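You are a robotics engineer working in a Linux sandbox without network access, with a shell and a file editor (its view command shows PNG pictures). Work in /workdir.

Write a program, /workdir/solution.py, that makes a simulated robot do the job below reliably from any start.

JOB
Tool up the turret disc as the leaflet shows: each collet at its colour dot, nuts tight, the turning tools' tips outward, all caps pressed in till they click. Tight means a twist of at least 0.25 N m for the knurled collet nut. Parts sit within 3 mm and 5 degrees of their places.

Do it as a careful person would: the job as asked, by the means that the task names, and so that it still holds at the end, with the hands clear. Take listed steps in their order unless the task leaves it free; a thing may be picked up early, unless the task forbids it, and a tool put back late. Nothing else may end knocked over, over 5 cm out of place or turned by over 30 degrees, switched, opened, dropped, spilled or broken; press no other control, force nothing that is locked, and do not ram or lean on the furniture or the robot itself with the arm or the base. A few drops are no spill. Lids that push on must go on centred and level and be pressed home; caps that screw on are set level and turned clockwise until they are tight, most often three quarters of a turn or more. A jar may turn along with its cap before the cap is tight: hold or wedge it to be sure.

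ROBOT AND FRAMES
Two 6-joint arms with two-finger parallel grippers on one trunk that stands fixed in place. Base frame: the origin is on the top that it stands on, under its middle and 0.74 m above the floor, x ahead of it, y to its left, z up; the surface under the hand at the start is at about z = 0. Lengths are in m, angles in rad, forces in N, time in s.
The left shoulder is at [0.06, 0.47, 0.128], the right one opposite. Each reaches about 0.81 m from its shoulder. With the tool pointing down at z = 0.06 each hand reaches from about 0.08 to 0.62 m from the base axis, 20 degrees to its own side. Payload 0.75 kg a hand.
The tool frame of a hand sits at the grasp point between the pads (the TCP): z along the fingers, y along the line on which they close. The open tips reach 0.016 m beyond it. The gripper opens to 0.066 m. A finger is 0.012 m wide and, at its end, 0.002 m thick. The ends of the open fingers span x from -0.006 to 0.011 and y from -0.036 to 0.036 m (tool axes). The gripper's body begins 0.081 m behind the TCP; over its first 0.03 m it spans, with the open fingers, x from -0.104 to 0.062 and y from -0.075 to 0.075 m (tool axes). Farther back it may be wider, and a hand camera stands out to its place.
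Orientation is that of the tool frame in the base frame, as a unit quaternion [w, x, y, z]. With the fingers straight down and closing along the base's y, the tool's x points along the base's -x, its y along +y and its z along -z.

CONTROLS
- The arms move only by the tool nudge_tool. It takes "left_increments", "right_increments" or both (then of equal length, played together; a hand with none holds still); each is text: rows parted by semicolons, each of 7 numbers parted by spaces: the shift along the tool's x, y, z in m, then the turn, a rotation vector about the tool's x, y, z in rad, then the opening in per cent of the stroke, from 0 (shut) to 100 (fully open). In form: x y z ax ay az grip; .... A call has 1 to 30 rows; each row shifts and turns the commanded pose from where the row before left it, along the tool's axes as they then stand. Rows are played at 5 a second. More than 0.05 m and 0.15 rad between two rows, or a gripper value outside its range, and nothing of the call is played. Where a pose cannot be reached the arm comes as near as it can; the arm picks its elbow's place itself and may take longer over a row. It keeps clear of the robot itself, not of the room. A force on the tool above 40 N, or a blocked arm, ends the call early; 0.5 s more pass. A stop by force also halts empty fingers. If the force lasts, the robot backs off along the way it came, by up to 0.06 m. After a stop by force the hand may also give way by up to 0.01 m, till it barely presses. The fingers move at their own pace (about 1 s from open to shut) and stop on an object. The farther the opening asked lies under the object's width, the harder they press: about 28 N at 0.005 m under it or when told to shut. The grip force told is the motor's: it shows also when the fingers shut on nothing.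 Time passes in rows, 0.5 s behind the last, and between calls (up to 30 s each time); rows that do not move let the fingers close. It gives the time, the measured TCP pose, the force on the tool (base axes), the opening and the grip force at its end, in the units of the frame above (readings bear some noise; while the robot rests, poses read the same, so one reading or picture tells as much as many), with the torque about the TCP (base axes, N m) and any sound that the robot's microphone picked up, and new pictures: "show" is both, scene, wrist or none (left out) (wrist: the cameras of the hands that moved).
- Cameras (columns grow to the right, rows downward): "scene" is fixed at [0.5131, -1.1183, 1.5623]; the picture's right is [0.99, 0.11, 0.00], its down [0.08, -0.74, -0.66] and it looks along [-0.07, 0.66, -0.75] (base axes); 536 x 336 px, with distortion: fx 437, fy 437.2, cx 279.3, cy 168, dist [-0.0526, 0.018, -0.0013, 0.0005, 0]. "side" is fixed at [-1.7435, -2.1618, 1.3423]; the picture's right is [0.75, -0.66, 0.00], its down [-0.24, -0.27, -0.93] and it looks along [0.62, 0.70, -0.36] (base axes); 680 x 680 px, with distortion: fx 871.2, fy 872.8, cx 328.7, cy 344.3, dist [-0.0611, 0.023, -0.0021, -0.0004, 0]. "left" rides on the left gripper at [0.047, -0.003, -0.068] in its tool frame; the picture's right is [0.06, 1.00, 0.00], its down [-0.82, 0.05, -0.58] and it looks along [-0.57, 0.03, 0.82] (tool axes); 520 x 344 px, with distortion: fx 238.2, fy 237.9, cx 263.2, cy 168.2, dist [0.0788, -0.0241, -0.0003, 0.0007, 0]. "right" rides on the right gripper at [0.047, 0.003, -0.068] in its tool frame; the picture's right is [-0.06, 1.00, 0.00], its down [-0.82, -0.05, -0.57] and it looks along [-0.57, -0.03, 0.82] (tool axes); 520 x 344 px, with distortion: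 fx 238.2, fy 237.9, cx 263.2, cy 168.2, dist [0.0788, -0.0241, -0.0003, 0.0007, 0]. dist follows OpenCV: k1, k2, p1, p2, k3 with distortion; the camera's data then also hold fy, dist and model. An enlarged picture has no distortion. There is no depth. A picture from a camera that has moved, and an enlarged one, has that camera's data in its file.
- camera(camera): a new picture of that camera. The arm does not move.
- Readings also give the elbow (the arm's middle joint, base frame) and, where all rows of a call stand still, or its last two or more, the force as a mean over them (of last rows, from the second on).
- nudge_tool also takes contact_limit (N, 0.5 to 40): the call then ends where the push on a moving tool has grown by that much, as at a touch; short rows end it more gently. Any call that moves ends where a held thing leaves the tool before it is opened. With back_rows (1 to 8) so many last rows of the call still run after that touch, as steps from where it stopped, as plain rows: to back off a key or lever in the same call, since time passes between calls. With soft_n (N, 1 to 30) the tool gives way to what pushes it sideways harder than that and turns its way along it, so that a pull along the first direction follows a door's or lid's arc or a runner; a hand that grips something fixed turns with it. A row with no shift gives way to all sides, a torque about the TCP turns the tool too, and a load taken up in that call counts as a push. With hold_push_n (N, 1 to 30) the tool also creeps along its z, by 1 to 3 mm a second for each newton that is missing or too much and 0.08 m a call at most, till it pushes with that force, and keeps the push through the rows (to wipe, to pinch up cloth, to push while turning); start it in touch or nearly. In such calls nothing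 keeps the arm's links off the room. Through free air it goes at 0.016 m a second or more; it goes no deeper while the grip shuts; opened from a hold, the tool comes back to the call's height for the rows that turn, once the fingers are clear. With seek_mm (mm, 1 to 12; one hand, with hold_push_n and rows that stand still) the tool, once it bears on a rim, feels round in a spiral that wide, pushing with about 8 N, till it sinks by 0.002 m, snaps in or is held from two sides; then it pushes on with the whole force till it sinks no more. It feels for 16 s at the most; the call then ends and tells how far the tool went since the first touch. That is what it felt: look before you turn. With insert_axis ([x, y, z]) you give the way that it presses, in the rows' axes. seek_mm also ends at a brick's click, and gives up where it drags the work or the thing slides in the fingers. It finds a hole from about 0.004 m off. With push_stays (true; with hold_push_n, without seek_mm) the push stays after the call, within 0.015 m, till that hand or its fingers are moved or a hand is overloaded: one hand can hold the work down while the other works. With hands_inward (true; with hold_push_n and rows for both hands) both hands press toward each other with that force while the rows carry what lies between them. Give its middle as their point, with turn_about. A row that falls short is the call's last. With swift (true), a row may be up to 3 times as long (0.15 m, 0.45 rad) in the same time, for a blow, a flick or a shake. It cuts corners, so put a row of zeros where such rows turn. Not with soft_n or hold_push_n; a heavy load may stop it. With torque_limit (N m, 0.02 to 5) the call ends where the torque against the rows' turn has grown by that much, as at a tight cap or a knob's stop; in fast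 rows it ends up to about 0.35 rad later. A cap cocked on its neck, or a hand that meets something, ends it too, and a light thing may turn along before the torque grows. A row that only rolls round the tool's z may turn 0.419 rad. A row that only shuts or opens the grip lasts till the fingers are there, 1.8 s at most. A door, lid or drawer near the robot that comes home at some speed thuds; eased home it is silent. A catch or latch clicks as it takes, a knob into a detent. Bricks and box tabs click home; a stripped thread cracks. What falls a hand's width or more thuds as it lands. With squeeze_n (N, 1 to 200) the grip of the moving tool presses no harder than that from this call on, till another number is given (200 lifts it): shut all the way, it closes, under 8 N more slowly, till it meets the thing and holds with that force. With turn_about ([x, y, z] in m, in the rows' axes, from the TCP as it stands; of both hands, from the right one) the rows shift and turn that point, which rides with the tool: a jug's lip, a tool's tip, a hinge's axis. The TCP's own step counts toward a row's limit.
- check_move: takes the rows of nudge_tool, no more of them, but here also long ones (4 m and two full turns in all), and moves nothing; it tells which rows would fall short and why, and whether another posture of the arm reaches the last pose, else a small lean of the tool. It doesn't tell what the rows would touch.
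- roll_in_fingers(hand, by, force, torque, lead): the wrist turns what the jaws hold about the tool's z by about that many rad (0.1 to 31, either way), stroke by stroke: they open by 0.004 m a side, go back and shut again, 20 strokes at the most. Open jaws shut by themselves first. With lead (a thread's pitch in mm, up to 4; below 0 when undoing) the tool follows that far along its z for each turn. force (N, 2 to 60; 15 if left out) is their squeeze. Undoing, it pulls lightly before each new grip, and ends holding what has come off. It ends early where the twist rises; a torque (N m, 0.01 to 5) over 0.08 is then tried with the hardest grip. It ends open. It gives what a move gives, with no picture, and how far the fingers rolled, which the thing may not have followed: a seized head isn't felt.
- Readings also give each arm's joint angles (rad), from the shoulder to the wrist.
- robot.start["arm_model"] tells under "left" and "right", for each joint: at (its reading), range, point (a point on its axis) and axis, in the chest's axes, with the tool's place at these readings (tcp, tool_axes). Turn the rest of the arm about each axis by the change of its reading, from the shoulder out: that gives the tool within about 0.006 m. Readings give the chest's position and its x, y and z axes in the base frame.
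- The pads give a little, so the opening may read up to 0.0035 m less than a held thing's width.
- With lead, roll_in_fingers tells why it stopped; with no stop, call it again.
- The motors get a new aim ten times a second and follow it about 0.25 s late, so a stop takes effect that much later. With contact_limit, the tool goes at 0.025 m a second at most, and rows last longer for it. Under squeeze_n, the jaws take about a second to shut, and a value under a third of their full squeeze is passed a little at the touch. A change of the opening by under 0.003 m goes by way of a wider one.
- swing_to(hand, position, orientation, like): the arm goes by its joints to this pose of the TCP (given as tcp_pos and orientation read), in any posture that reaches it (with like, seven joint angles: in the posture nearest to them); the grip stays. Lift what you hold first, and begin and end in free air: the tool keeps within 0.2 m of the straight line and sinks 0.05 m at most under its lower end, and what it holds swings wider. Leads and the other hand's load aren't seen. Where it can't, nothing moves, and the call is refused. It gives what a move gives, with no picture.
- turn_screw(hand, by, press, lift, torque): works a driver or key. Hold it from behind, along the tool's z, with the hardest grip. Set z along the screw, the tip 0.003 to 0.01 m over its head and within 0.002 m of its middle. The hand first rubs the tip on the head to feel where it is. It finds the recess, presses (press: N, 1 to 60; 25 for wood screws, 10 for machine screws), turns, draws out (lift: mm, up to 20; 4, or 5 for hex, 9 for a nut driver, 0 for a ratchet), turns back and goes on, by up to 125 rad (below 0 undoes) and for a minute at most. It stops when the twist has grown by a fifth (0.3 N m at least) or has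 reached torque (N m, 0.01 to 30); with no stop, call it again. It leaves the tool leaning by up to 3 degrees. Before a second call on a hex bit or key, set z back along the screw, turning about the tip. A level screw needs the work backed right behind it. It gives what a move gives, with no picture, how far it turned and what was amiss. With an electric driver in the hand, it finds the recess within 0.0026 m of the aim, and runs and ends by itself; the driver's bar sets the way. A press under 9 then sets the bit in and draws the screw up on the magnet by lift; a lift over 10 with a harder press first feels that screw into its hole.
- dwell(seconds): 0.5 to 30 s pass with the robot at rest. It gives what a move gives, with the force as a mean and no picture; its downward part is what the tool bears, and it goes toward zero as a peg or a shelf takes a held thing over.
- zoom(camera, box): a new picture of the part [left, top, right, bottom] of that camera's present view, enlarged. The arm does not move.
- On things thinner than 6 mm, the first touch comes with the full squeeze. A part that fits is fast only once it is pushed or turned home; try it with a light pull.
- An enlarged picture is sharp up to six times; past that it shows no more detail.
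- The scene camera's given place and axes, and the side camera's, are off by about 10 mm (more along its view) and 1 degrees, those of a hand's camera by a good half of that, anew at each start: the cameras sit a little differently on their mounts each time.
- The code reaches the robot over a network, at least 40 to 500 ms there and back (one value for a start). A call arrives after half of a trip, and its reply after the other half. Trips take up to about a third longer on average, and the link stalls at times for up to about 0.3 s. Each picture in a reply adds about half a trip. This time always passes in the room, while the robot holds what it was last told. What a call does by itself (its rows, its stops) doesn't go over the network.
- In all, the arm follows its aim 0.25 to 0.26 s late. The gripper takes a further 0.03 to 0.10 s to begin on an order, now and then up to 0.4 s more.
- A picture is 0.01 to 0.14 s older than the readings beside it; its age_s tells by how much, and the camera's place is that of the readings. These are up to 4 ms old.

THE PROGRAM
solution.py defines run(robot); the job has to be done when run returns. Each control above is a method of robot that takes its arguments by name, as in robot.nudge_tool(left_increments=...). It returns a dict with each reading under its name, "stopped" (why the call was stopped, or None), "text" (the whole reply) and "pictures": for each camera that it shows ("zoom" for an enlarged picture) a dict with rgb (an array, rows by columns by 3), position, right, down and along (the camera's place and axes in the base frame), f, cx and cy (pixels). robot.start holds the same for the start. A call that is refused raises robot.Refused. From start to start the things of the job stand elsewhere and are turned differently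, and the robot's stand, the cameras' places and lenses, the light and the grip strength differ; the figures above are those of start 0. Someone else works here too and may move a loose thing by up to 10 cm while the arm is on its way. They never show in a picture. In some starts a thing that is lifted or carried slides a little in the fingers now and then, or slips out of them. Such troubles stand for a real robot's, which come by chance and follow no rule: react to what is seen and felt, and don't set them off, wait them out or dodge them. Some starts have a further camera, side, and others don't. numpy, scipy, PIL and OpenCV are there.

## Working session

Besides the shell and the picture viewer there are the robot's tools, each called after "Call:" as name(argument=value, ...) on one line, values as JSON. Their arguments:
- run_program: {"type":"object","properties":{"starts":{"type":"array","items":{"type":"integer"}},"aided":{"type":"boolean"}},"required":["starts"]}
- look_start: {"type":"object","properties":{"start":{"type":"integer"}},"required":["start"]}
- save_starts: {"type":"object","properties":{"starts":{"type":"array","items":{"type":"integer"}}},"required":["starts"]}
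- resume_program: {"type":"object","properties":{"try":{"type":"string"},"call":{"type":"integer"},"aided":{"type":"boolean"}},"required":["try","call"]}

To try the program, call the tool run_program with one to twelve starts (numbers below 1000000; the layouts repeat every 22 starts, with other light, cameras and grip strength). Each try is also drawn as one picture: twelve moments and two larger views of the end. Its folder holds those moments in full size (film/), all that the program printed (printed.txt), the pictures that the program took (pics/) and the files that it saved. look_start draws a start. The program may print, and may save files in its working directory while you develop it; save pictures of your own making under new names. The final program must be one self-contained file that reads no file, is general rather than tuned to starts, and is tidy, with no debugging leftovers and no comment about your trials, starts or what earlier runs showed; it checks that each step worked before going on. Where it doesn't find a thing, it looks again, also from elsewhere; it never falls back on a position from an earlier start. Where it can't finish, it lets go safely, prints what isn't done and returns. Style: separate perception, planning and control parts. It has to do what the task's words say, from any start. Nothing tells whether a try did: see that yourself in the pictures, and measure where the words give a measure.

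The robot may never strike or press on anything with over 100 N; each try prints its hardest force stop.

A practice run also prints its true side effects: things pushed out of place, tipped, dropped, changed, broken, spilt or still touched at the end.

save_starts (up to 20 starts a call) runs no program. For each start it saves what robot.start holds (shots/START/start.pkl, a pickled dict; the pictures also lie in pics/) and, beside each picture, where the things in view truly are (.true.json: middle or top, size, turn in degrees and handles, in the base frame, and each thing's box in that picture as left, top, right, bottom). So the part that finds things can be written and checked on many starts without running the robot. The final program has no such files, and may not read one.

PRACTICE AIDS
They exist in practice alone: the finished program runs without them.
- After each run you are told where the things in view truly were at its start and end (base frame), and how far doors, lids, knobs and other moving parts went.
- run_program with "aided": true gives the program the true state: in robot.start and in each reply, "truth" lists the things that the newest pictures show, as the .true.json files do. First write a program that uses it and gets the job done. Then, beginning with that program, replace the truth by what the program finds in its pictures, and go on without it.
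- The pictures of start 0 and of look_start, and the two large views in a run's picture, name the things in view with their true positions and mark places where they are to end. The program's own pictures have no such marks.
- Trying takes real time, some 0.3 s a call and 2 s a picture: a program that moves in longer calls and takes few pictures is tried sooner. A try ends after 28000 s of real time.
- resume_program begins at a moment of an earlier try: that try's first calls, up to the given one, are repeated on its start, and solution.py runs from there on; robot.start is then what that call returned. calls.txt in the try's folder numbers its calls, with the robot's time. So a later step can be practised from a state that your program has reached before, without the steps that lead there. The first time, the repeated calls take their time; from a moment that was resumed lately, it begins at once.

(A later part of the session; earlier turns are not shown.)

```bash
cd /workdir && cat src/e_fitting.py src/f_calibration.py src/g_world.py src/h_search.py src/i_survey.py src/j_tracking.py
```

```text
class Fit:
    """A pose found from pictures: how well the edges bear it out, and how well it is pinned down."""

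    def __init__(self, frame, support, seen, information):
        self.frame = frame
        self.support = support           # share of the visible edges that were found
        self.seen = seen                 # how many edge points were in view
        self.information = information   # on a twist in the body's own frame


def fit_pose(shape, frame, views, reaches, spread, axes=np.eye(3), others=(), prior=None):
    """Refine a pose so that the shape's edges lie on those of the pictures.

    reaches gives each round's search distance in metres. spread is how far the pose may
    be from the prior, as three shifts of its middle and three turns along the given axes.
    """
    prior = frame if prior is None else prior
    to_hinge = adjoint(inverse(pose(shape.middle, prior[:3, :3].T @ axes)))
    stiffness = to_hinge.T @ np.diag(1 / np.square(spread)) @ to_hinge
    sights = [(view, inverse(view.frame)) for view in views]
    for reach in reaches:
        matches, seen = [], 0.0
        for view, into in sights:
            local = into @ frame
            pixels = max(2.0, reach * view.focal[0] / max(apply(local, shape.middle)[2], 0.03))
            *match, weights = match_edges(view, shape, local, pixels, [(s, into @ f) for s, f in others])
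            matches.append((view, into, pixels, *match))
            seen += weights.sum()
        for _ in range(2):
            information, pull, found = np.zeros((6, 6)), np.zeros(6), 0.0
            for view, into, pixels, points, normals, targets, weights in matches:
                local = into @ frame
                spots = apply(local, points)
                misses = ((view.project(spots) - targets) * normals).sum(1)
                slopes = np.column_stack([normals, -(normals * spots[:, :2]).sum(1) / spots[:, 2]])
                slopes = (slopes * view.focal[0] / spots[:, 2:]) @ local[:3, :3]
                slopes = np.hstack([slopes, np.cross(points, slopes)])
                trust = weights / (1 + (misses / (0.45 * pixels)) ** 2) ** 2
                noise = max(1.5, 0.6 * pixels) ** 2
                information += slopes.T @ (slopes * trust[:, None]) / noise
                pull += slopes.T @ (trust * misses) / noise
                found += trust.sum()
            pull += stiffness @ untwist(inverse(prior) @ frame)
            frame = frame @ twist(-np.linalg.solve(information + stiffness, pull))
    return Fit(frame, found / max(seen, 1e-6), seen, information)
# =============================================================================
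# Perception: calibration of the arms and their cameras
# =============================================================================

class Calibration:
    """Finds both arms' errors together with the places of the level things that they saw."""

    VIEW_NOISE = np.array([0.3 * MM] * 3 + [0.1 * DEG] * 3)

    def __init__(self, chains):
        self.chains = chains
        self.sightings = []

    def add(self, view, thing, fit):
        """Note where a thing was seen from a hand's camera; thing is None for its own fingers."""
        back = inverse(fit.frame) @ view.frame
        carry = adjoint(back)
        cover = np.linalg.inv(fit.information + 1e-3 * np.eye(6)) + carry @ np.diag(self.VIEW_NOISE ** 2) @ carry.T
        self.sightings.append((view, thing, back, np.linalg.cholesky(np.linalg.inv(cover)).T))

    def solve(self):
        things = [thing for thing in dict.fromkeys(sighting[1] for sighting in self.sightings) if thing]
        size = len(Chain.ERROR_SPREAD)
        arm_slots = {chain: np.arange(size) + size * i for i, chain in enumerate(self.chains)}
        thing_slots = {thing: np.arange(4) + 2 * size + 4 * i for i, thing in enumerate(things)}
        values = np.concatenate([chain.errors for chain in self.chains]
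                                + [[*thing.frame[:3, 3], heading(thing.frame)] for thing in things])
        means, spreads = values.copy(), np.ones(len(values))
        for slots in arm_slots.values():
            means[slots], spreads[slots] = 0, Chain.ERROR_SPREAD
        for thing, slots in thing_slots.items():
            means[slots[2]], spreads[slots[2]] = thing.kind.level, 0.5 * MM
        for patience in (1e4, 100, 30):
            normal, pull = np.diag(1 / spreads ** 2), (values - means) / spreads ** 2
            for sighting in self.sightings:
                slots = np.concatenate([arm_slots[sighting[0].chain], thing_slots.get(sighting[1], [])]).astype(int)
                miss = self.misfit(sighting, values[slots])
                slopes = np.array([self.misfit(sighting, values[slots] + step) - miss
                                   for step in np.eye(len(slots)) * 1e-6]) / 1e-6
                trust = 1 / (1 + miss @ miss / patience)
                normal[np.ix_(slots, slots)] += trust * slopes @ slopes.T
                pull[slots] += trust * slopes @ miss
            values = values - np.linalg.solve(normal, pull)
        for chain, slots in arm_slots.items():
            chain.errors = values[slots]
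        for thing, slots in thing_slots.items():
            thing.frame = pose(values[slots[:3]], rot(UP * values[slots[3]]))

    @staticmethod
    def misfit(sighting, values):
        view, thing, back, root = sighting
        if thing is None:
            return root @ untwist(back @ inverse(view.chain.true_mount(values)))
        camera = view.chain.true_camera(view.read_frame, view.joints, values[:-4])
        return root @ untwist(back @ inverse(camera) @ pose(values[-4:-1], rot(UP * values[-1])))
# =============================================================================
# Perception: what is where
# =============================================================================

class Thing:
    def __init__(self, kind, frame):
        self.kind = kind
        self.shape = kind.shape
        self.frame = frame
        self.fitted = False   # whether it is in its place on the disc

    @property
    def middle(self):
        return apply(self.frame, self.shape.middle)


class World:
    CELL = 5 * MM

    def __init__(self, chains):
        self.things = [Thing(MAST, np.eye(4))] + [Thing(ARM_BASE, shift(*chain.shoulder[:2])) for chain in chains]
        self.grid = np.stack(np.meshgrid(np.arange(-0.2, 0.9, self.CELL), np.arange(-0.8, 0.95, self.CELL), [0.0],
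                                         indexing="ij"), axis=-1)[:, :, 0]
        self.on_table = (self.grid[..., 0] > -0.06) & (np.abs(self.grid[..., 1] - 0.1) < 0.7)

    def add(self, kind, frame):
        self.things.append(Thing(kind, frame))
        return self.things[-1]

    def all_of(self, kind):
        return [thing for thing in self.things if thing.kind is kind]

    def bodies(self, *apart_from):
        """(shape, pose) of the things, the large ones first."""
        things = sorted(self.things, key=lambda thing: -thing.shape.radius)
        return [(thing.shape, thing.frame) for thing in things if thing not in apart_from]

    def rack_round(self, frame):
        """The rack, if a thing at this pose stands in one of its holes."""
        for rack in self.all_of(RACK):
            if frame[2, 2] > 0.95 and rack.shape.distance_to(apply(inverse(rack.frame), [frame[:3, 3] + UP * 4 * MM])) < -2 * MM:
                return rack
        return None

    def has_room(self, shape, frame, *apart_from):
        """Whether a shape could be at this pose without lying inside a known thing."""
        core = apply(frame, shape.middle + 0.75 * (np.vstack([shape.corners, shape.middle]) - shape.middle))
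        return all(other.distance_to(apply(inverse(place), core)).min() > -2 * MM
                   for other, place in self.bodies(self.rack_round(frame), *apart_from))

    def ground(self, points):
        """The height of the level surface that a thing would rest on at each point."""
        heights = np.zeros(points.shape[:-1])
        for thing in self.things:
            if thing.kind in (DISC, PLATE, RACK, ARM_BASE):
                local = apply(inverse(thing.frame), points)[..., :2]
                for solid in thing.shape.solids:
                    walls = np.abs(solid.normals[:, 2]) < 0.5
                    inside = (local @ solid.normals[walls, :2].T < solid.offsets[walls]).all(axis=-1)
                    heights = np.where(inside, np.maximum(heights, solid.corners[:, 2].max() + thing.frame[2, 3]), heights)
        return heights

    def mosaic(self, views, maps, points):
        """The mean of the views' maps at the points, nearer views counting more; NaN marks no evidence."""
        total, weights = np.zeros(points.shape[:2]), np.full(points.shape[:2], 1.0)
        for view, values in zip(views, maps):
            spots = apply(inverse(view.frame), points)
            values = np.where(view.blocked, np.nan, values).astype(np.float32)
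            seen = cv2.remap(values, view.project(spots).astype(np.float32), None, cv2.INTER_NEAREST, borderValue=np.nan)
            weight = (np.isfinite(seen) & (spots[..., 2] > 0.03)) * (0.6 / np.linalg.norm(spots, axis=-1)) ** 4
            total += weight * np.nan_to_num(seen)
            weights += weight
        return total / weights

    def find_table(self, views):
        teal = self.mosaic(views, [view.colours["table"] for view in views], self.grid) > 0.4
        teal = cv2.morphologyEx(teal.astype(np.uint8), cv2.MORPH_OPEN, np.ones((7, 7)))
        self.on_table = cv2.fillConvexPoly(teal.copy(), cv2.convexHull(cv2.findNonZero(teal)), 1) > 0
LOOKALIKES = {"steel": ("grey", "white", "steel"), "white": ("grey", "white"), "yellow": ("yellow", "gold"),
              "gold": ("yellow", "gold")}
REFLECTIONS = {"steel": ("table", "black"), "black": ("grey",)}


def find_disc_in(view):
    """The disc's pose from its three colour dots and its edges, or None."""
    level = (DISC_LEVEL + HUB_HEIGHT) * MM
    spots = []
    for colour in COLLET_STATIONS:
        _, _, stats, centres = cv2.connectedComponentsWithStats(view.colours[colour].astype(np.uint8))
        centres = centres[(stats[:, 4] > 12) & (stats[:, 4] < 2500)]
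        spots.append(view.on_level(centres, level)[:, :2] @ (1, 1j) if len(centres) else [])
    pattern = np.array([dot(colour)[:2, 3] @ (1, 1j) for colour in COLLET_STATIONS])
    offsets, eye, fits = pattern - pattern.mean(), view.frame[:3, 3], []
    for triple in map(np.array, itertools.product(*spots)):
        factor = np.vdot(offsets, triple - triple.mean()) / np.vdot(offsets, offsets)
        if abs(abs(factor) - 1) < 0.25 and np.abs(factor * offsets - triple + triple.mean()).max() < 8 * MM:
            centre = triple.mean() - factor * pattern.mean()
            place = eye + ((centre.real, centre.imag, level) - eye) / abs(factor) - UP * HUB_HEIGHT * MM
            fits.append(fit_pose(DISC.shape, pose(place, rot(UP * np.angle(factor))), [view],
                                 np.array([12, 8, 6, 4, 2]) * MM, [0.02] * 3 + [0.05] * 3))
    return max((fit for fit in fits if fit.support > 0.42), key=lambda fit: fit.support, default=None)


class Search:
    """Finds things in a set of placed views, by their colours first and then by their edges."""

    PLAIN = 0.46

    def __init__(self, world, views, *apart_from):
        self.world, self.views, self.apart_from = world, views, apart_from

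    def unexplained(self, view, colour, bodies):
        """Pixels of the colour that no known thing accounts for; NaN where one would look the same."""
        expected = cv2.dilate(view.paint(bodies), np.ones((3, 3)))
        alike = np.isin(expected, [COLOURS.index(name) for name in LOOKALIKES.get(colour, (colour,))])
        if colour == "steel":
            alike |= (expected == COLOURS.index("black")) & ~view.colours["white"]
        glint = 0.5 * (colour == "black") * (view.colours["grey"] & ~view.colours["white"] & (expected == 0))
        return np.where(alike, np.nan, np.maximum(view.colours[colour], glint))

    def seeds(self, kind, most, near=None, within=None):
        """Places on the table and on the fixtures where something of the kind's colour stands out."""
        world = self.world
        ground = world.ground(world.grid)
        points = world.grid + (ground + min(kind.shape.radius * 0.6, 0.035))[..., None] * UP
        bodies = world.bodies()
        heat = world.mosaic(self.views, [self.unexplained(view, kind.colour, bodies) for view in self.views], points)
        heat *= world.on_table & (ground < 0.075)
        if near is not None:
            heat *= np.linalg.norm(points[..., :2] - near[:2], axis=-1) < within
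        size = min(kind.shape.radius, 0.12) / world.CELL
        heat = cv2.GaussianBlur(heat, (0, 0), 0.3 * size)
        spots = []
        while len(spots) < most and heat.max() > 0.08:
            row, column = np.unravel_index(heat.argmax(), heat.shape)
            spots.append(world.grid[row, column] + UP * ground[row, column])
            cv2.circle(heat, (int(column), int(row)), int(max(0.8 * size, 4)), 0, -1)
        return spots

    def best_views(self, spot, radius, count, bodies):
        """The views that show a place best."""
        ring = spot + np.vstack([np.pad(regular(8, radius * 0.7), ((0, 0), (0, 1))), (0, 0, 0)])
        merits = []
        for view in self.views:
            spots = apply(inverse(view.frame), ring)
            clear = view.shows(view.project(spots)) & (spots[:, 2] > 0.03)
            for shape, frame in bodies:
                if clear.any() and shape.radius > 0.1:
                    back = inverse(frame)
                    clear &= ~shape.hides(apply(back, ring), apply(back, view.frame[:3, 3]))
            merits.append(clear.mean() ** 3 * view.focal[0] / np.linalg.norm(spots[-1]))
        return [self.views[i] for i in np.argsort(merits)[::-1][:count] if merits[i] > 0.15 * max(merits)]

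    @staticmethod
    def slide(shape, frame, views, reach):
        """The level shift that lays the shape's outline best on the views' edges, and its score."""
        steps = np.linspace(-reach, reach, 17)
        moves = np.stack(np.meshgrid(steps, steps, [0.0]), axis=-1).reshape(-1, 3)
        middle = apply(frame, shape.middle)
        scores, total = np.zeros(len(moves)), 10.0
        for view in views:
            _, pixels, normals, weights = outline_in(view, shape, inverse(view.frame) @ frame)
            every = len(pixels) // 60 + 1
            offsets = view.pixels(middle + moves) - view.pixels(middle)
            u, v = np.rint(pixels[::every, None] + offsets).astype(int).T
            bins = np.rint(np.arctan2(normals[::every, 1], normals[::every, 0]) * 8 / math.pi).astype(int) % 8
            scores += view.edge_maps[bins, v.clip(0, view.height - 1), u.clip(0, view.width - 1)] @ weights[::every]
            total += weights[::every].sum()
        return scores.max() / total, shift(*moves[scores.argmax()]) @ frame

    def colour_agreement(self, shape, frame, view, strays, bodies):
        """How well the shape's silhouette covers its colours, and no more of them is left beside it."""
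        def range_of(body, place):
            return np.linalg.norm(apply(place, body.middle) - view.frame[:3, 3])

        distance = range_of(shape, frame)
        rack = self.world.rack_round(frame)
        painted = view.paint([(shape, frame)], rack.frame[2, 3] if rack else -np.inf)
        clear = ~view.blocked & (view.paint([b for b in bodies if b[0].radius < 0.1 and range_of(*b) < distance]) == 0)
        inside = (painted > 0) & clear
        if inside.sum() < 10:
            return 0.0, 0.0
        right = 0.0
        for number in np.unique(painted[inside]):
            name, area = COLOURS[number], inside & (painted == number)
            glints = np.any([view.colours[other][area] for other in REFLECTIONS.get(name, (name,))], axis=0)
            right += np.maximum(view.colours[name][area], 0.6 * glints) @ np.where(np.isnan(strays[area]), 0.5, 1)
        width = 2 * int(0.012 * view.focal[0] / distance) + 1
        beside = (cv2.dilate(painted, np.ones((width, width))) > 0) & (painted == 0) & clear
        return right / (inside.sum() + (strays[beside] == 1).sum()), math.sqrt(inside.sum())

    def judge(self, kind, guesses, views, reaches, spread):
        """Fit each guess to the views; returns the best (score, pose)."""
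        bodies = self.world.bodies(*self.apart_from)
        strays = [self.unexplained(view, kind.colour, bodies) for view in views]
        results = [(0.0, guesses[0])]
        for frame in guesses:
            fit = fit_pose(kind.shape, frame, views, np.array(reaches) * MM, spread, others=bodies)
            if self.world.has_room(kind.shape, fit.frame, *self.apart_from):
                shares, sizes = np.transpose([self.colour_agreement(kind.shape, fit.frame, view, stray, bodies)
                                              for view, stray in zip(views, strays)])
                support = fit.support * fit.seen / (fit.seen + 10)
                results.append((math.sqrt(support * (shares @ sizes) / max(sizes.sum(), 1)), fit.frame))
        return max(results, key=lambda result: result[0])

    def identify(self, kind, spot):
        """The best resting pose for a thing of the kind near a spot on the ground: (score, pose)."""
        shape = kind.shape
        views = self.best_views(spot + UP * min(0.6 * shape.radius, 0.04), shape.radius, 4, self.world.bodies())
        if not views:
            return 0.0, shift(*spot)
        large = shape.radius > 0.1
        guesses = []
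        for rest in kind.rests:
            slid = [self.slide(shape, shift(*spot) @ turn(UP, angle) @ rest, views[:3], max(0.018, 0.3 * shape.radius))
                    for angle in kind.headings(rest, (6 if large else 15) * DEG)]
            guesses += sorted(slid, key=lambda guess: -guess[0])[:3]
        guesses = [frame for _, frame in sorted(guesses, key=lambda guess: -guess[0])[:6]]
        if large:
            return self.judge(kind, guesses, views, (20, 12, 8, 5, 3), [20 * MM, 20 * MM, 0.3 * MM, 0.05 * DEG, 0.05 * DEG, 10 * DEG])
        return self.judge(kind, guesses, views, (5, 3, 2, 1.5), [5 * MM, 5 * MM, 1.5 * MM, 3 * DEG, 3 * DEG, 10 * DEG])

    def find_racked(self, kinds, rack):
        """Add to the world those of the listed things that stand in the rack's holes."""
        sightings = []
        for kind in kinds:
            for slot in np.vstack([frame @ RACK_SLOTS[kind] for frame in RACK.twins(rack.frame)]):
                views = self.best_views(apply(slot, (0, 0, 0.04)), 0.015, 3, self.world.bodies())
                if views:
                    guesses = [self.slide(kind.shape, slot @ turn(UP, angle), views, 5 * MM)
                               for angle in kind.headings(slot, 90 * DEG)]
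                    guesses = [frame for _, frame in sorted(guesses, key=lambda guess: -guess[0])[:2]]
                    spread = [3 * MM, 3 * MM, MM, 1.5 * DEG, 1.5 * DEG, 5 * DEG]
                    sightings.append((*self.judge(kind, guesses, views, (3, 2, 1.2), spread), kind))
        for score, frame, kind in sorted(sightings, key=lambda sighting: -sighting[0]):
            if score > self.PLAIN and not self.world.all_of(kind) and self.world.has_room(kind.shape, frame):
                self.world.add(kind, frame)

    def find(self, kinds, near=None, within=None):
        """Add to the world those of the listed things that are plainly seen.

        Returns them, and the (score, kind, pose) of doubtful sightings of the others.
        """
        wanted, found, tried = list(kinds), [], []
        for _ in range(4):
            for kind in dict.fromkeys(wanted):
                for spot in self.seeds(kind, wanted.count(kind) + 3, near, within):
                    if not any(k is kind and np.linalg.norm(spot - s) < 0.012 for k, s, _, _ in tried):
                        tried.append((kind, spot, *self.identify(kind, spot)))
            before = len(found)
            for kind, _, score, frame in sorted(tried, key=lambda entry: -entry[2]):
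                if score > self.PLAIN and kind in wanted and self.world.has_room(kind.shape, frame):
                    found.append(self.world.add(kind, frame))
                    wanted.remove(kind)
            if not wanted or len(found) == before:
                break
            tried = [entry for entry in tried
                     if all(np.linalg.norm(entry[1] - thing.middle) > 0.1 for thing in found[before:])]
        doubtful = [(score, kind, frame) for kind, _, score, frame in tried if kind in wanted and score > 0.25]
        return found, sorted(doubtful, key=lambda entry: -entry[0])
class Survey:
    """Makes sense of the first pictures: calibrates the arms and finds the fixtures."""

    def __init__(self, world, chains):
        self.world, self.chains = world, chains
        self.calibration = Calibration(chains)
        self.disc = None
        self.used = set()

    def learn_camera(self, views):
        """Take a hand camera's colour cast from the table and its seat on the mount from the fingers."""
        chain = views[0].chain
        teal = np.vstack([view.table_colour() for view in views])
        chain.camera_gains = TABLE_COLOUR / np.median(teal, axis=0).astype(np.float32)
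        steady = copy.copy(views[0])
        steady.__dict__ = {name: value for name, value in vars(steady).items() if name not in vars(View)}
        steady.rgb = np.median([view.rgb for view in views], axis=0).astype(np.uint8)
        steady.blocked = np.zeros_like(steady.blocked)
        fingers, tool = finger_shape(round(steady.gap / MM, 1)), steady.frame @ inverse(chain.true_mount())
        fits = [fit_pose(fingers, tool @ shift(x, y, z), [steady], np.array([6, 4, 3, 2, 1, 0.6, 0.6]) * MM,
                         [6 * MM] * 3 + [0.5 * DEG] * 3, prior=tool)
                for x, y, z in np.vstack([np.zeros(3), np.eye(3), -np.eye(3)]) * (6 * MM, 6 * MM, 10 * MM)]
        fit = max(fits, key=lambda fit: fit.support)
        if fit.support > 0.5:
            self.calibration.add(steady, None, fit)
        chain.calibrated = True

    def update(self, views):
        self.calibration.solve()
        for view in views:
            view.relocate()

    def find_disc(self, views):
        """Add the views that show the disc's three dots; returns whether both arms have seen it."""
        self.update(views)
        for view in views:
            fit = None if view in self.used else find_disc_in(view)
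            if fit:
                self.disc = self.disc or self.world.add(DISC, fit.frame)
                self.calibration.add(view, self.disc, fit)
                self.used.add(view)
        self.update(views)
        return {view.chain for view in self.used} == set(self.chains)

    def refine(self, views):
        """Add the views that show only a part of the disc."""
        for view in views:
            if view not in self.used:
                fit = fit_pose(DISC.shape, self.disc.frame, [view], np.array([10, 7, 5, 3, 2]) * MM, [0.01] * 3 + [0.03] * 3)
                if fit.support > 0.45 and fit.seen > 120:
                    self.calibration.add(view, self.disc, fit)
                    self.used.add(view)
        self.update(views)
# =============================================================================
# Perception: keeping track of a part in close views
# =============================================================================

def sight_resting(world, view, thing):
    """The (score, pose) of a thing that should still be about where it was."""
    spread = [4 * MM, 4 * MM, 0.4 * MM, 0.5 * DEG, 0.5 * DEG, 5 * DEG]
    search = Search(world, [view], thing)
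    guesses = [thing.frame, search.slide(thing.shape, thing.frame, [view], 8 * MM)[1]]
    return search.judge(thing.kind, guesses, [view], (4, 3, 2, 1, 0.7), spread)


def between_fingers(grip, grasp):
    """The part's pose in the tool as shut fingers allow it: it can only slide and pivot between them."""
    return twist(untwist(grip @ grasp.frame) * (1, 0, 1, 0, 1, 0)) @ inverse(grasp.frame)


def sight_held(view, tool, shape, grip, others=()):
    """Fit a held part, allowing that it has slid or pivoted between the fingers."""
    def fit(x, z, angle, reaches=(2, 1.4, 1, 0.7, 0.5)):
        slid = shift(x * MM, 0, z * MM) @ PAD @ turn(Y_AXIS, angle * DEG) @ inverse(PAD)
        return fit_pose(shape, tool @ slid @ grip, [view], np.array(reaches) * MM,
                        [1.5 * MM, 0.4 * MM, 1.5 * MM, 0.5 * DEG, 2 * DEG, 0.7 * DEG], tool[:3, :3], others)

    best = max((fit(x, z, 0) for x, z in ((0, 0), (1.5, 0), (-1.5, 0), (0, 2), (0, -2))), key=lambda found: found.support)
    down = -tool[2, [0, 2]]
    far = itertools.product((0, 4, 8, -4), (0, 7, -7, 15, -15, 25, -25)) if best.support < 0.5 else ((4, 0), (8, 0))
    other = max((fit(*down * depth, angle, (3, 2, 1.4, 1, 0.7, 0.5)) for depth, angle in far), key=lambda found: found.support)
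    return other if other.support > 1.15 * best.support else best


def sight_seated(world, view, thing, place, heights):
    """Fit a part that is on its seat's axis, starting from each of some heights above its place; the best (fit, height)."""
    fits = [fit_pose(thing.shape, shift(z=height * MM) @ place, [view], np.array([2.5, 2, 1.4, 1, 0.7]) * MM,
                     [0.6 * MM, 0.6 * MM, 1.5 * MM, DEG, DEG, 2 * DEG], others=world.bodies(thing)) for height in heights]
    best = max(fits, key=lambda fit: fit.support * (1.15 if fit is fits[0] else 1))
    return best, (apply(best.frame, thing.shape.middle) - apply(place, thing.shape.middle))[2] / MM


def sight_fixed(world, view, thing, frame):
    """Fit a thing on the disc, or the disc itself, for the small error of the arm's present posture."""
    return fit_pose(thing.shape, frame, [view], np.array([3, 2, 1.5, 1, 0.7]) * MM,
                    [1.5 * MM, 1.5 * MM, MM, 0.25 * DEG, 0.25 * DEG, 0.3 * DEG], others=world.bodies(thing))


def sight_offered(view, thing, hand, tool):
    """Fit a part that the other hand holds out."""
    return fit_pose(thing.shape, thing.frame, [view], np.array([5, 4, 3, 2, 1.4, 1, 0.7]) * MM,
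                    [2 * MM] * 3 + [1 * DEG] * 3, others=[(hand, tool)])
```

```bash
cd /workdir && cat src/k_clearance.py src/l_grasps.py src/m_lookout.py src/o_strokes.py
```

```text
# =============================================================================
# Planning: clearance and paths
# =============================================================================

ROOMY = 0.03
TRAVEL_HEIGHT = 0.095


class Obstacles:
    """The table and the given (shape, pose) bodies."""

    def __init__(self, bodies, table=True):
        self.table = table
        self.bodies = [(shape, inverse(frame), apply(frame, shape.skin)) for shape, frame in bodies]
        self.centres = np.array([apply(frame, shape.middle) for shape, frame in bodies]).reshape(-1, 3)
        self.radii = np.array([shape.radius for shape, _ in bodies])

    def clearance(self, shape, frame):
        """The smallest gap between a shape and the obstacles, counted up to ROOMY."""
        corners, back = apply(frame, shape.corners), inverse(frame)
        gap = min(ROOMY, corners[:, 2].min()) if self.table else ROOMY
        bounds = shape.distance_to(apply(back, self.centres)) - self.radii
        for i in np.argsort(bounds):
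            if bounds[i] > gap or gap < -ROOMY / 10:
                break
            other, into, skin = self.bodies[i]
            local = apply(back, skin)
            local = local[((local > shape.bounds[0] - gap) & (local < shape.bounds[1] + gap)).all(axis=1)]
            gap = min(gap, other.distance_to(apply(into, corners)).min(), shape.distance_to(local).min(initial=gap))
        return gap

    def clearance_along(self, moving, tools):
        """The smallest gap over some tool poses; moving lists (shape, pose in the tool)."""
        gap = ROOMY
        for tool in tools:
            for shape, frame in moving:
                gap = min(gap, self.clearance(shape, tool @ frame))
            if gap < 0:
                break
        return gap


def line(start, end, step=0.012):
    count = int(np.linalg.norm(end[:3, 3] - start[:3, 3]) / step) + 2
    return [blend(start, end, share) for share in np.linspace(0, 1, count)]


def arc(chain, start, end, step=0.06):
    """Tool poses on the way that the joints take from one pose to another."""
    a, b = chain.joints_for(start), chain.joints_for(end)
    count = int((np.abs(b - a) * (1, 1, 0.8, 0.5, 0.5, 0.3)).max() / step) + 2
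    return [chain.links(q)[2] for q in np.linspace(a, b, count)]


def raised(chain, tool, height):
    """The pose lifted, and drawn in toward the shoulder as far as the arm's length needs."""
    tool = shift(z=height) @ tool
    inward = unit((chain.shoulder - tool[:3, 3]) * (1, 1, 0))
    for _ in range(20):
        if chain.stretch(tool) > 0.97:
            tool = shift(*inward * 0.01) @ tool
    return tool


def plan_path(chain, obstacles, moving, start, end, lowest):
    """Waypoints, joined by joint moves, that lead from start to end with room to spare; or None.

    All but short ways keep the hand and its load above the given height.
    """
    need = np.array([min(0.018, obstacles.clearance_along(moving, [tool])) for tool in (start, end)])
    need -= 0.2 * np.abs(need) + MM

    def is_clear(a, b):
        for tool in arc(chain, a, b)[1:]:
            away = np.array([np.linalg.norm(tool[:3, 3] - place[:3, 3]) for place in (start, end)])
            if obstacles.clearance_along(moving, [tool]) < min(0.018, *(need + 0.1 * away)):
                return False
        return True

    def above(tool, level):
        rise = level - min(apply(tool @ frame, shape.corners)[:, 2].min() for shape, frame in moving)
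        return [raised(chain, tool, rise)] if rise > 0.01 else []

    if np.abs(chain.joints_for(start) - chain.joints_for(end)).max() < 0.2 and is_clear(start, end):
        return [end]
    for level in (lowest, 0.14, 0.19, 0.24, 0.29):
        out, back = above(start, max(level, lowest)), above(end, max(level, lowest))
        between = (start[:3, 3] + end[:3, 3]) / 2
        upright = raised(chain, pose(between * (1, 1, 0), POINTING_DOWN[:3, :3]), level + 0.1)
        for stops in (out + back, out + [upright] + back):
            if all(is_clear(p, q) for p, q in zip([start] + stops, stops + [end])):
                return stops + [end]
    return None
# =============================================================================
# Planning: grasps
# =============================================================================

BACK_OFF = 0.07


class Grasp(NamedTuple):
    """A way to hold a part: the tool's pose in the part's frame, and the width that the fingers meet."""
    frame: np.ndarray
    width: float
    cost: float = 0.0
    family: tuple = ()   # the same for grasps that come from the same direction


class Hold(NamedTuple):
    """An arm's grasp on a part that is at a certain pose, and the opening with which it comes and goes."""
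    cost: float
    chain: Chain = None
    grasp: Grasp = None
    frame: np.ndarray = None
    opening: float = 0.0

    @property
    def tool(self):
        return self.frame @ self.grasp.frame


NO_HOLD = Hold(np.inf)


def cheapest(choices):
    return min(choices, key=lambda choice: choice[0])


def pitched(height, azimuth, pitch, bite):
    """The tool, pitched from a part's axis, with its fingertips `bite` beyond a point on that axis."""
    return (shift(z=height) @ turn(UP, azimuth) @ turn(Y_AXIS, pitch) @ POINTING_DOWN
            @ shift(-PAD_X, 0, bite - TIP_Z))


@lru_cache(maxsize=None)
def grasps_of(kind):
    grasps = []
    pitches = np.union1d(np.arange(-170, 181, 10), (-25, -15, -5, 5, 15, 25))
    for band in kind.bands:
        azimuths = range(0, 360 // (kind.symmetry or 360), 360 // (band.sides or 24))
        heights = np.linspace(band.bottom + 3, band.top - 1, min(10, int((band.top - band.bottom) / 2.5) + 1))
        for height, bite, pitch in itertools.product(heights, (2.5, 6, 10), pitches):
            sine, cosine = abs(math.sin(pitch * DEG)) + 1e-6, math.cos(pitch * DEG)
            ahead, behind = min(bite / (abs(cosine) + 1e-6), 5.5 / sine), min(16, 6.5 / sine)
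            below, above = (ahead, behind) if cosine > 0 else (behind, ahead)
            low, high = max(band.bottom, height - below), min(band.top, height + above)
            if high - low < 5:
                continue
            overhang = abs((low + high) / 2 - kind.shape.middle[2] / MM) * sine
            cost = (band.cost + 2.5 * ramp(high - low, 13, 5) + 0.2 * (pitch < 0) + 0.01 * overhang
                    + sine * ramp(bite, 9, 2.5) * (0.3 if band.sides else 1.2))
            grasps += [Grasp(pitched(height * MM, azimuth * DEG, pitch * DEG, bite * MM), band.width, cost,
                             (band, azimuth, pitch)) for azimuth in azimuths]
    return grasps


def lowest_point(tools, tips_only=False):
    """How low the hand reaches at each of these poses."""
    corners = hand_shape(40).corners
    corners = corners[corners[:, 2] > 0] if tips_only else corners[ConvexHull(corners).vertices]
    return (tools[..., 2, :3] @ corners.T).min(axis=-1) + tools[..., 2, 3]


SOUNDNESS = {}


def is_sound(kind, grasp):
    """Whether the hand keeps clear of the rest of the part."""
    key = kind, grasp.frame.tobytes()
    if key not in SOUNDNESS:
        alone = Obstacles([(kind.shape, np.eye(4))], table=False)
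        SOUNDNESS[key] = alone.clearance(hand_shape(round(grasp.width) + 3), grasp.frame) > 0.9 * MM
    return SOUNDNESS[key]


def way_in(tool):
    return [tool @ shift(z=-back) for back in (0, 0.012, 0.028, 0.048, BACK_OFF)]


def hand_at(opening):
    return [(hand_shape(round(opening)), np.eye(4))]


class Options:
    """How well one arm can use each grasp on a part at each of some places.

    places[p] lists the poses, all alike to look at, that the part may have at place p. rise is how far
    it travels straight up from there or down to there; floor is the level of what it stands on or in;
    lean is the cost of a tool at 45 degrees.
    """

    def __init__(self, chain, obstacles, kind, grasps, places, rise=0.0, floor=0.0, lean=0.4):
        self.chain, self.obstacles, self.kind, self.grasps = chain, obstacles, kind, grasps
        self.places, self.rise, self.floor = np.array(places), rise, floor
        self.own = np.array([grasp.cost for grasp in grasps])
        self.rough = self.awkwardness(self.places @ np.array([grasp.frame for grasp in grasps])[:, None, None], lean)
        self.bound = self.rough.min(axis=2)
        self.known = {}

    def awkwardness(self, tools, lean):
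        costs = np.full(tools.shape[:-2], np.inf)
        downward = (tools[..., 2, 2] < 0.2) & (tools[..., 2, 3] > -TIP_Z)
        downward[downward] = lowest_point(tools[downward], tips_only=True) > self.floor + 1.2 * MM
        downward[downward] = lowest_point(tools[downward]) > 1.2 * MM
        tools = tools[downward]
        ends = [tools, shift(z=self.rise) @ tools, tools @ shift(z=-BACK_OFF * 0.7)]
        joints = [self.chain.joints_for(end) for end in ends]
        swings = np.max([np.abs(q - joints[0]).max(axis=-1) for q in joints], axis=0)
        costs[downward] = (np.max([self.chain.strain(end) for end in ends], axis=0) + ramp(swings, 0.45, 0.9)
                           + lean * (np.arccos(np.clip(-tools[:, 2, 2], -1, 1)) / (45 * DEG)) ** 2
                           + np.where(swings > 0.9, np.inf, 0))
        return costs

    def best(self, i, place=0):
        """The best hold with grasp i at a place; its cost leaves out the grasp's own."""
        if (i, place) not in self.known:
            grasp, hold = self.grasps[i], NO_HOLD
            for k in np.argsort(self.rough[i, place]) if is_sound(self.kind, grasp) else ():
                if self.rough[i, place, k] >= hold.cost - 0.1:
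                    break
                frame = self.places[place, k]
                crowding, opening = self.crowding(frame @ grasp.frame, grasp.width)
                hold = cheapest([hold, Hold(self.rough[i, place, k] + crowding, self.chain, grasp, frame, opening)])
            self.known[i, place] = hold
        return self.known[i, place]

    def crowding(self, tool, width):
        """The cost of the hand's nearness to other things, and the opening that makes it least."""
        least = self.obstacles.clearance_along(hand_at(width), [tool])
        if least < 1.2 * MM:
            return np.inf, 0
        rising = line(tool, shift(z=self.rise) @ tool, 0.02)[1:]
        least = min(least, self.obstacles.clearance_along(hand_at(width), rising) + 2 * MM)
        costs = []
        for narrowness, more in enumerate((16, 8)):
            opening = min(66, round(width) + more)
            room = min(least, self.obstacles.clearance_along(hand_at(opening), way_in(tool)))
            costs.append((1.5 * ramp(room, 7 * MM, MM) + 0.6 * narrowness if room > 1.2 * MM else np.inf, opening))
            if room >= least:
                break
        return min(costs)


class InHand:
    """The one option for a part that an arm already holds."""

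    def __init__(self, chain, kind, grasp):
        self.chain, self.kind, self.grasps = chain, kind, [grasp._replace(cost=0.0)]
        self.own, self.bound = np.zeros(1), np.zeros((1, 1))

    def best(self, i, place=0):
        return Hold(0.0, self.chain, self.grasps[0])


def best_grasp(stages, place=0, patience=250):
    """The cost of the grasp that serves all the stages best, and its hold at each of them."""
    own = stages[0].own
    bounds = own + sum(stage.bound[:, place] for stage in stages)
    best = (np.inf, [NO_HOLD] * len(stages))
    for count, i in enumerate(np.argsort(bounds)):
        if bounds[i] >= best[0] - 0.015 * count or (count > patience and best[0] < np.inf):
            break
        cost, holds = own[i], []
        for stage in stages:
            if cost < best[0]:
                holds.append(stage.best(i, place))
                cost += holds[-1].cost
        best = cheapest([best, (cost, holds)])
    return best


def best_place(sides, costs, patience=25):
    """The cost of the place that suits all the sides best, each with a grasp of its own, and their holds."""
    bounds = costs + sum((side.own[:, None] + side.bound).min(axis=0) for side in sides)
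    best = (np.inf, [NO_HOLD] * len(sides))
    for count, place in enumerate(np.argsort(bounds)[:patience]):
        if bounds[place] >= best[0] - 0.15 * count:
            break
        results = [best_grasp([side], place) for side in sides]
        best = cheapest([best, (costs[place] + sum(cost for cost, _ in results), [holds[0] for _, holds in results])])
    return best


def shortlist(stage, allowed, count=10):
    """Good grasps from different directions that work at a stage, with its cost added to theirs."""
    bounds = np.where(allowed, stage.own + stage.bound[:, 0], np.inf)
    tries, chosen = Counter(), {}
    for i in np.argsort(bounds):
        grasp = stage.grasps[i]
        if bounds[i] == np.inf or len(chosen) == count or sum(tries.values()) > 150:
            break
        if grasp.family not in chosen and tries[grasp.family] < 8 and is_sound(stage.kind, grasp):
            tries[grasp.family] += 1
            if stage.best(i).cost < np.inf:
                chosen[grasp.family] = grasp._replace(cost=grasp.cost + stage.best(i).cost)
    return list(chosen.values())
# =============================================================================
# Planning: where to look from
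# =============================================================================

VANTAGE_HEIGHT = 0.31


def vantage(chain, reach, azimuth=0, pitch=0, roll=0):
    """A tool pose well above everything on the table; the angles are in degrees."""
    return (shift(*chain.shoulder[:2]) @ turn(UP, azimuth * DEG) @ shift(reach, 0, VANTAGE_HEIGHT)
            @ turn(Y_AXIS, -pitch * DEG) @ turn(UP, roll * DEG) @ POINTING_DOWN)


@lru_cache(maxsize=None)
def vantages(chain):
    grid = itertools.product((0.15, 0.22, 0.3, 0.38, 0.45, 0.52), range(-105, 106, 15), (-20, -5, 10, 25), range(-90, 91, 45))
    tools = np.array([vantage(chain, *values) for values in grid])
    return tools[(chain.strain(tools) < 2) & (np.abs(tools[:, 1, 3]) < 0.72) & (tools[:, 0, 3] > 0.03)]


def ring_round(spot, radius):
    return spot + np.pad(regular(6, radius), ((0, 0), (0, 1)))


class Lookout:
    """Chooses poses from which a hand's camera shows some places, each time from a new side.

    lens is any view of that camera with open fingers. A place is a few points that are to be seen together.
    """

    def __init__(self, lens, places, bodies):
        self.chain, self.places, self.bodies = lens.chain, np.array(places), bodies
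        self.obstacles = Obstacles(bodies)
        self.tools = vantages(self.chain)
        self.joints = self.chain.joints_for(self.tools)
        cameras = self.tools @ self.chain.true_mount()
        self.eyes = cameras[:, :3, 3]
        spots = (self.places.reshape(-1, 3) - self.eyes[:, None]) @ cameras[:, :3, :3]
        shown = lens.shows(lens.project(spots).reshape(-1, 2), border=14) & (spots[..., 2].ravel() > 0.1)
        offsets = self.places.mean(axis=1) - self.eyes[:, None]
        self.rays = unit(offsets)
        self.merits = (shown.reshape(len(self.tools), len(self.places), -1).all(axis=2) * self.rays[..., 2] ** 2
                       * (0.33 / np.linalg.norm(offsets, axis=-1)) ** 2)
        self.wanted = np.ones(len(self.places))
        self.checked = set()

    def check(self, i):
        self.checked.add(i)
        self.merits[i] *= self.obstacles.clearance(hand_shape(66), self.tools[i]) > 0.025
        for shape, frame in self.bodies:
            back = inverse(frame)
            hidden = shape.hides(apply(back, self.places.reshape(-1, 3)), apply(back, self.eyes[i]))
            self.merits[i] *= 1 - hidden.reshape(len(self.places), -1).mean(axis=1)

    def next(self, tool):
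        """The best pose to look from next, or None."""
        travel = 1 + 0.15 * np.abs(self.joints - self.chain.joints_for(tool)).max(axis=1)
        while True:
            gains = self.merits @ self.wanted / travel
            best = gains.argmax()
            if gains[best] < 0.01:
                return None
            if best in self.checked:
                break
            self.check(best)
        self.seen = self.merits[best].copy()
        self.wanted *= np.exp(-2.5 * self.seen)
        self.merits *= 1 - (self.seen > 0) * np.exp(-np.square(self.rays - self.rays[best]).sum(axis=-1) / 0.12)
        return self.tools[best]
# =============================================================================
# Planning: turning a nut
# =============================================================================

STROKE_STEP = 15 * DEG


def plan_stroke(chains, obstacles, frame):
    """The best chain, and its run of tool poses clockwise round a seated nut; (None, None) if no hand gets at it."""
    best = (np.inf, None, None)
    for pitch, chain in itertools.product(sorted(range(-35, 36, 5), key=abs), chains):
        if 0.08 * abs(pitch) > best[0]:
            break
        grasp = pitched(17 * MM, 0, pitch * DEG, 7 * MM) @ shift(2 * MM)
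        tools = np.array([frame @ turn(UP, -k * STROKE_STEP) @ grasp for k in range(24)])
        costs = np.maximum(chain.strain(tools), chain.strain(tools @ shift(z=-BACK_OFF * 0.7)))
        for k in np.flatnonzero(np.isfinite(costs)):
            room = obstacles.clearance_along(hand_at(NUT_OPENING), way_in(tools[k]))
            costs[k] += 1.5 * ramp(room, 8 * MM, 2 * MM) if room > 2 * MM else np.inf
        joints = chain.joints_for(tools)
        for first, count in itertools.product(range(24), range(3, 16)):
            run = np.arange(first, first + count) % 24
            cost = 0.08 * abs(pitch) + costs[run].max() + 12 / (count - 1)
            if cost < best[0] and np.abs(np.diff(joints[run], axis=0)).max() < 0.45:
                best = (cost, chain, tools[run])
    return best[1:]
```

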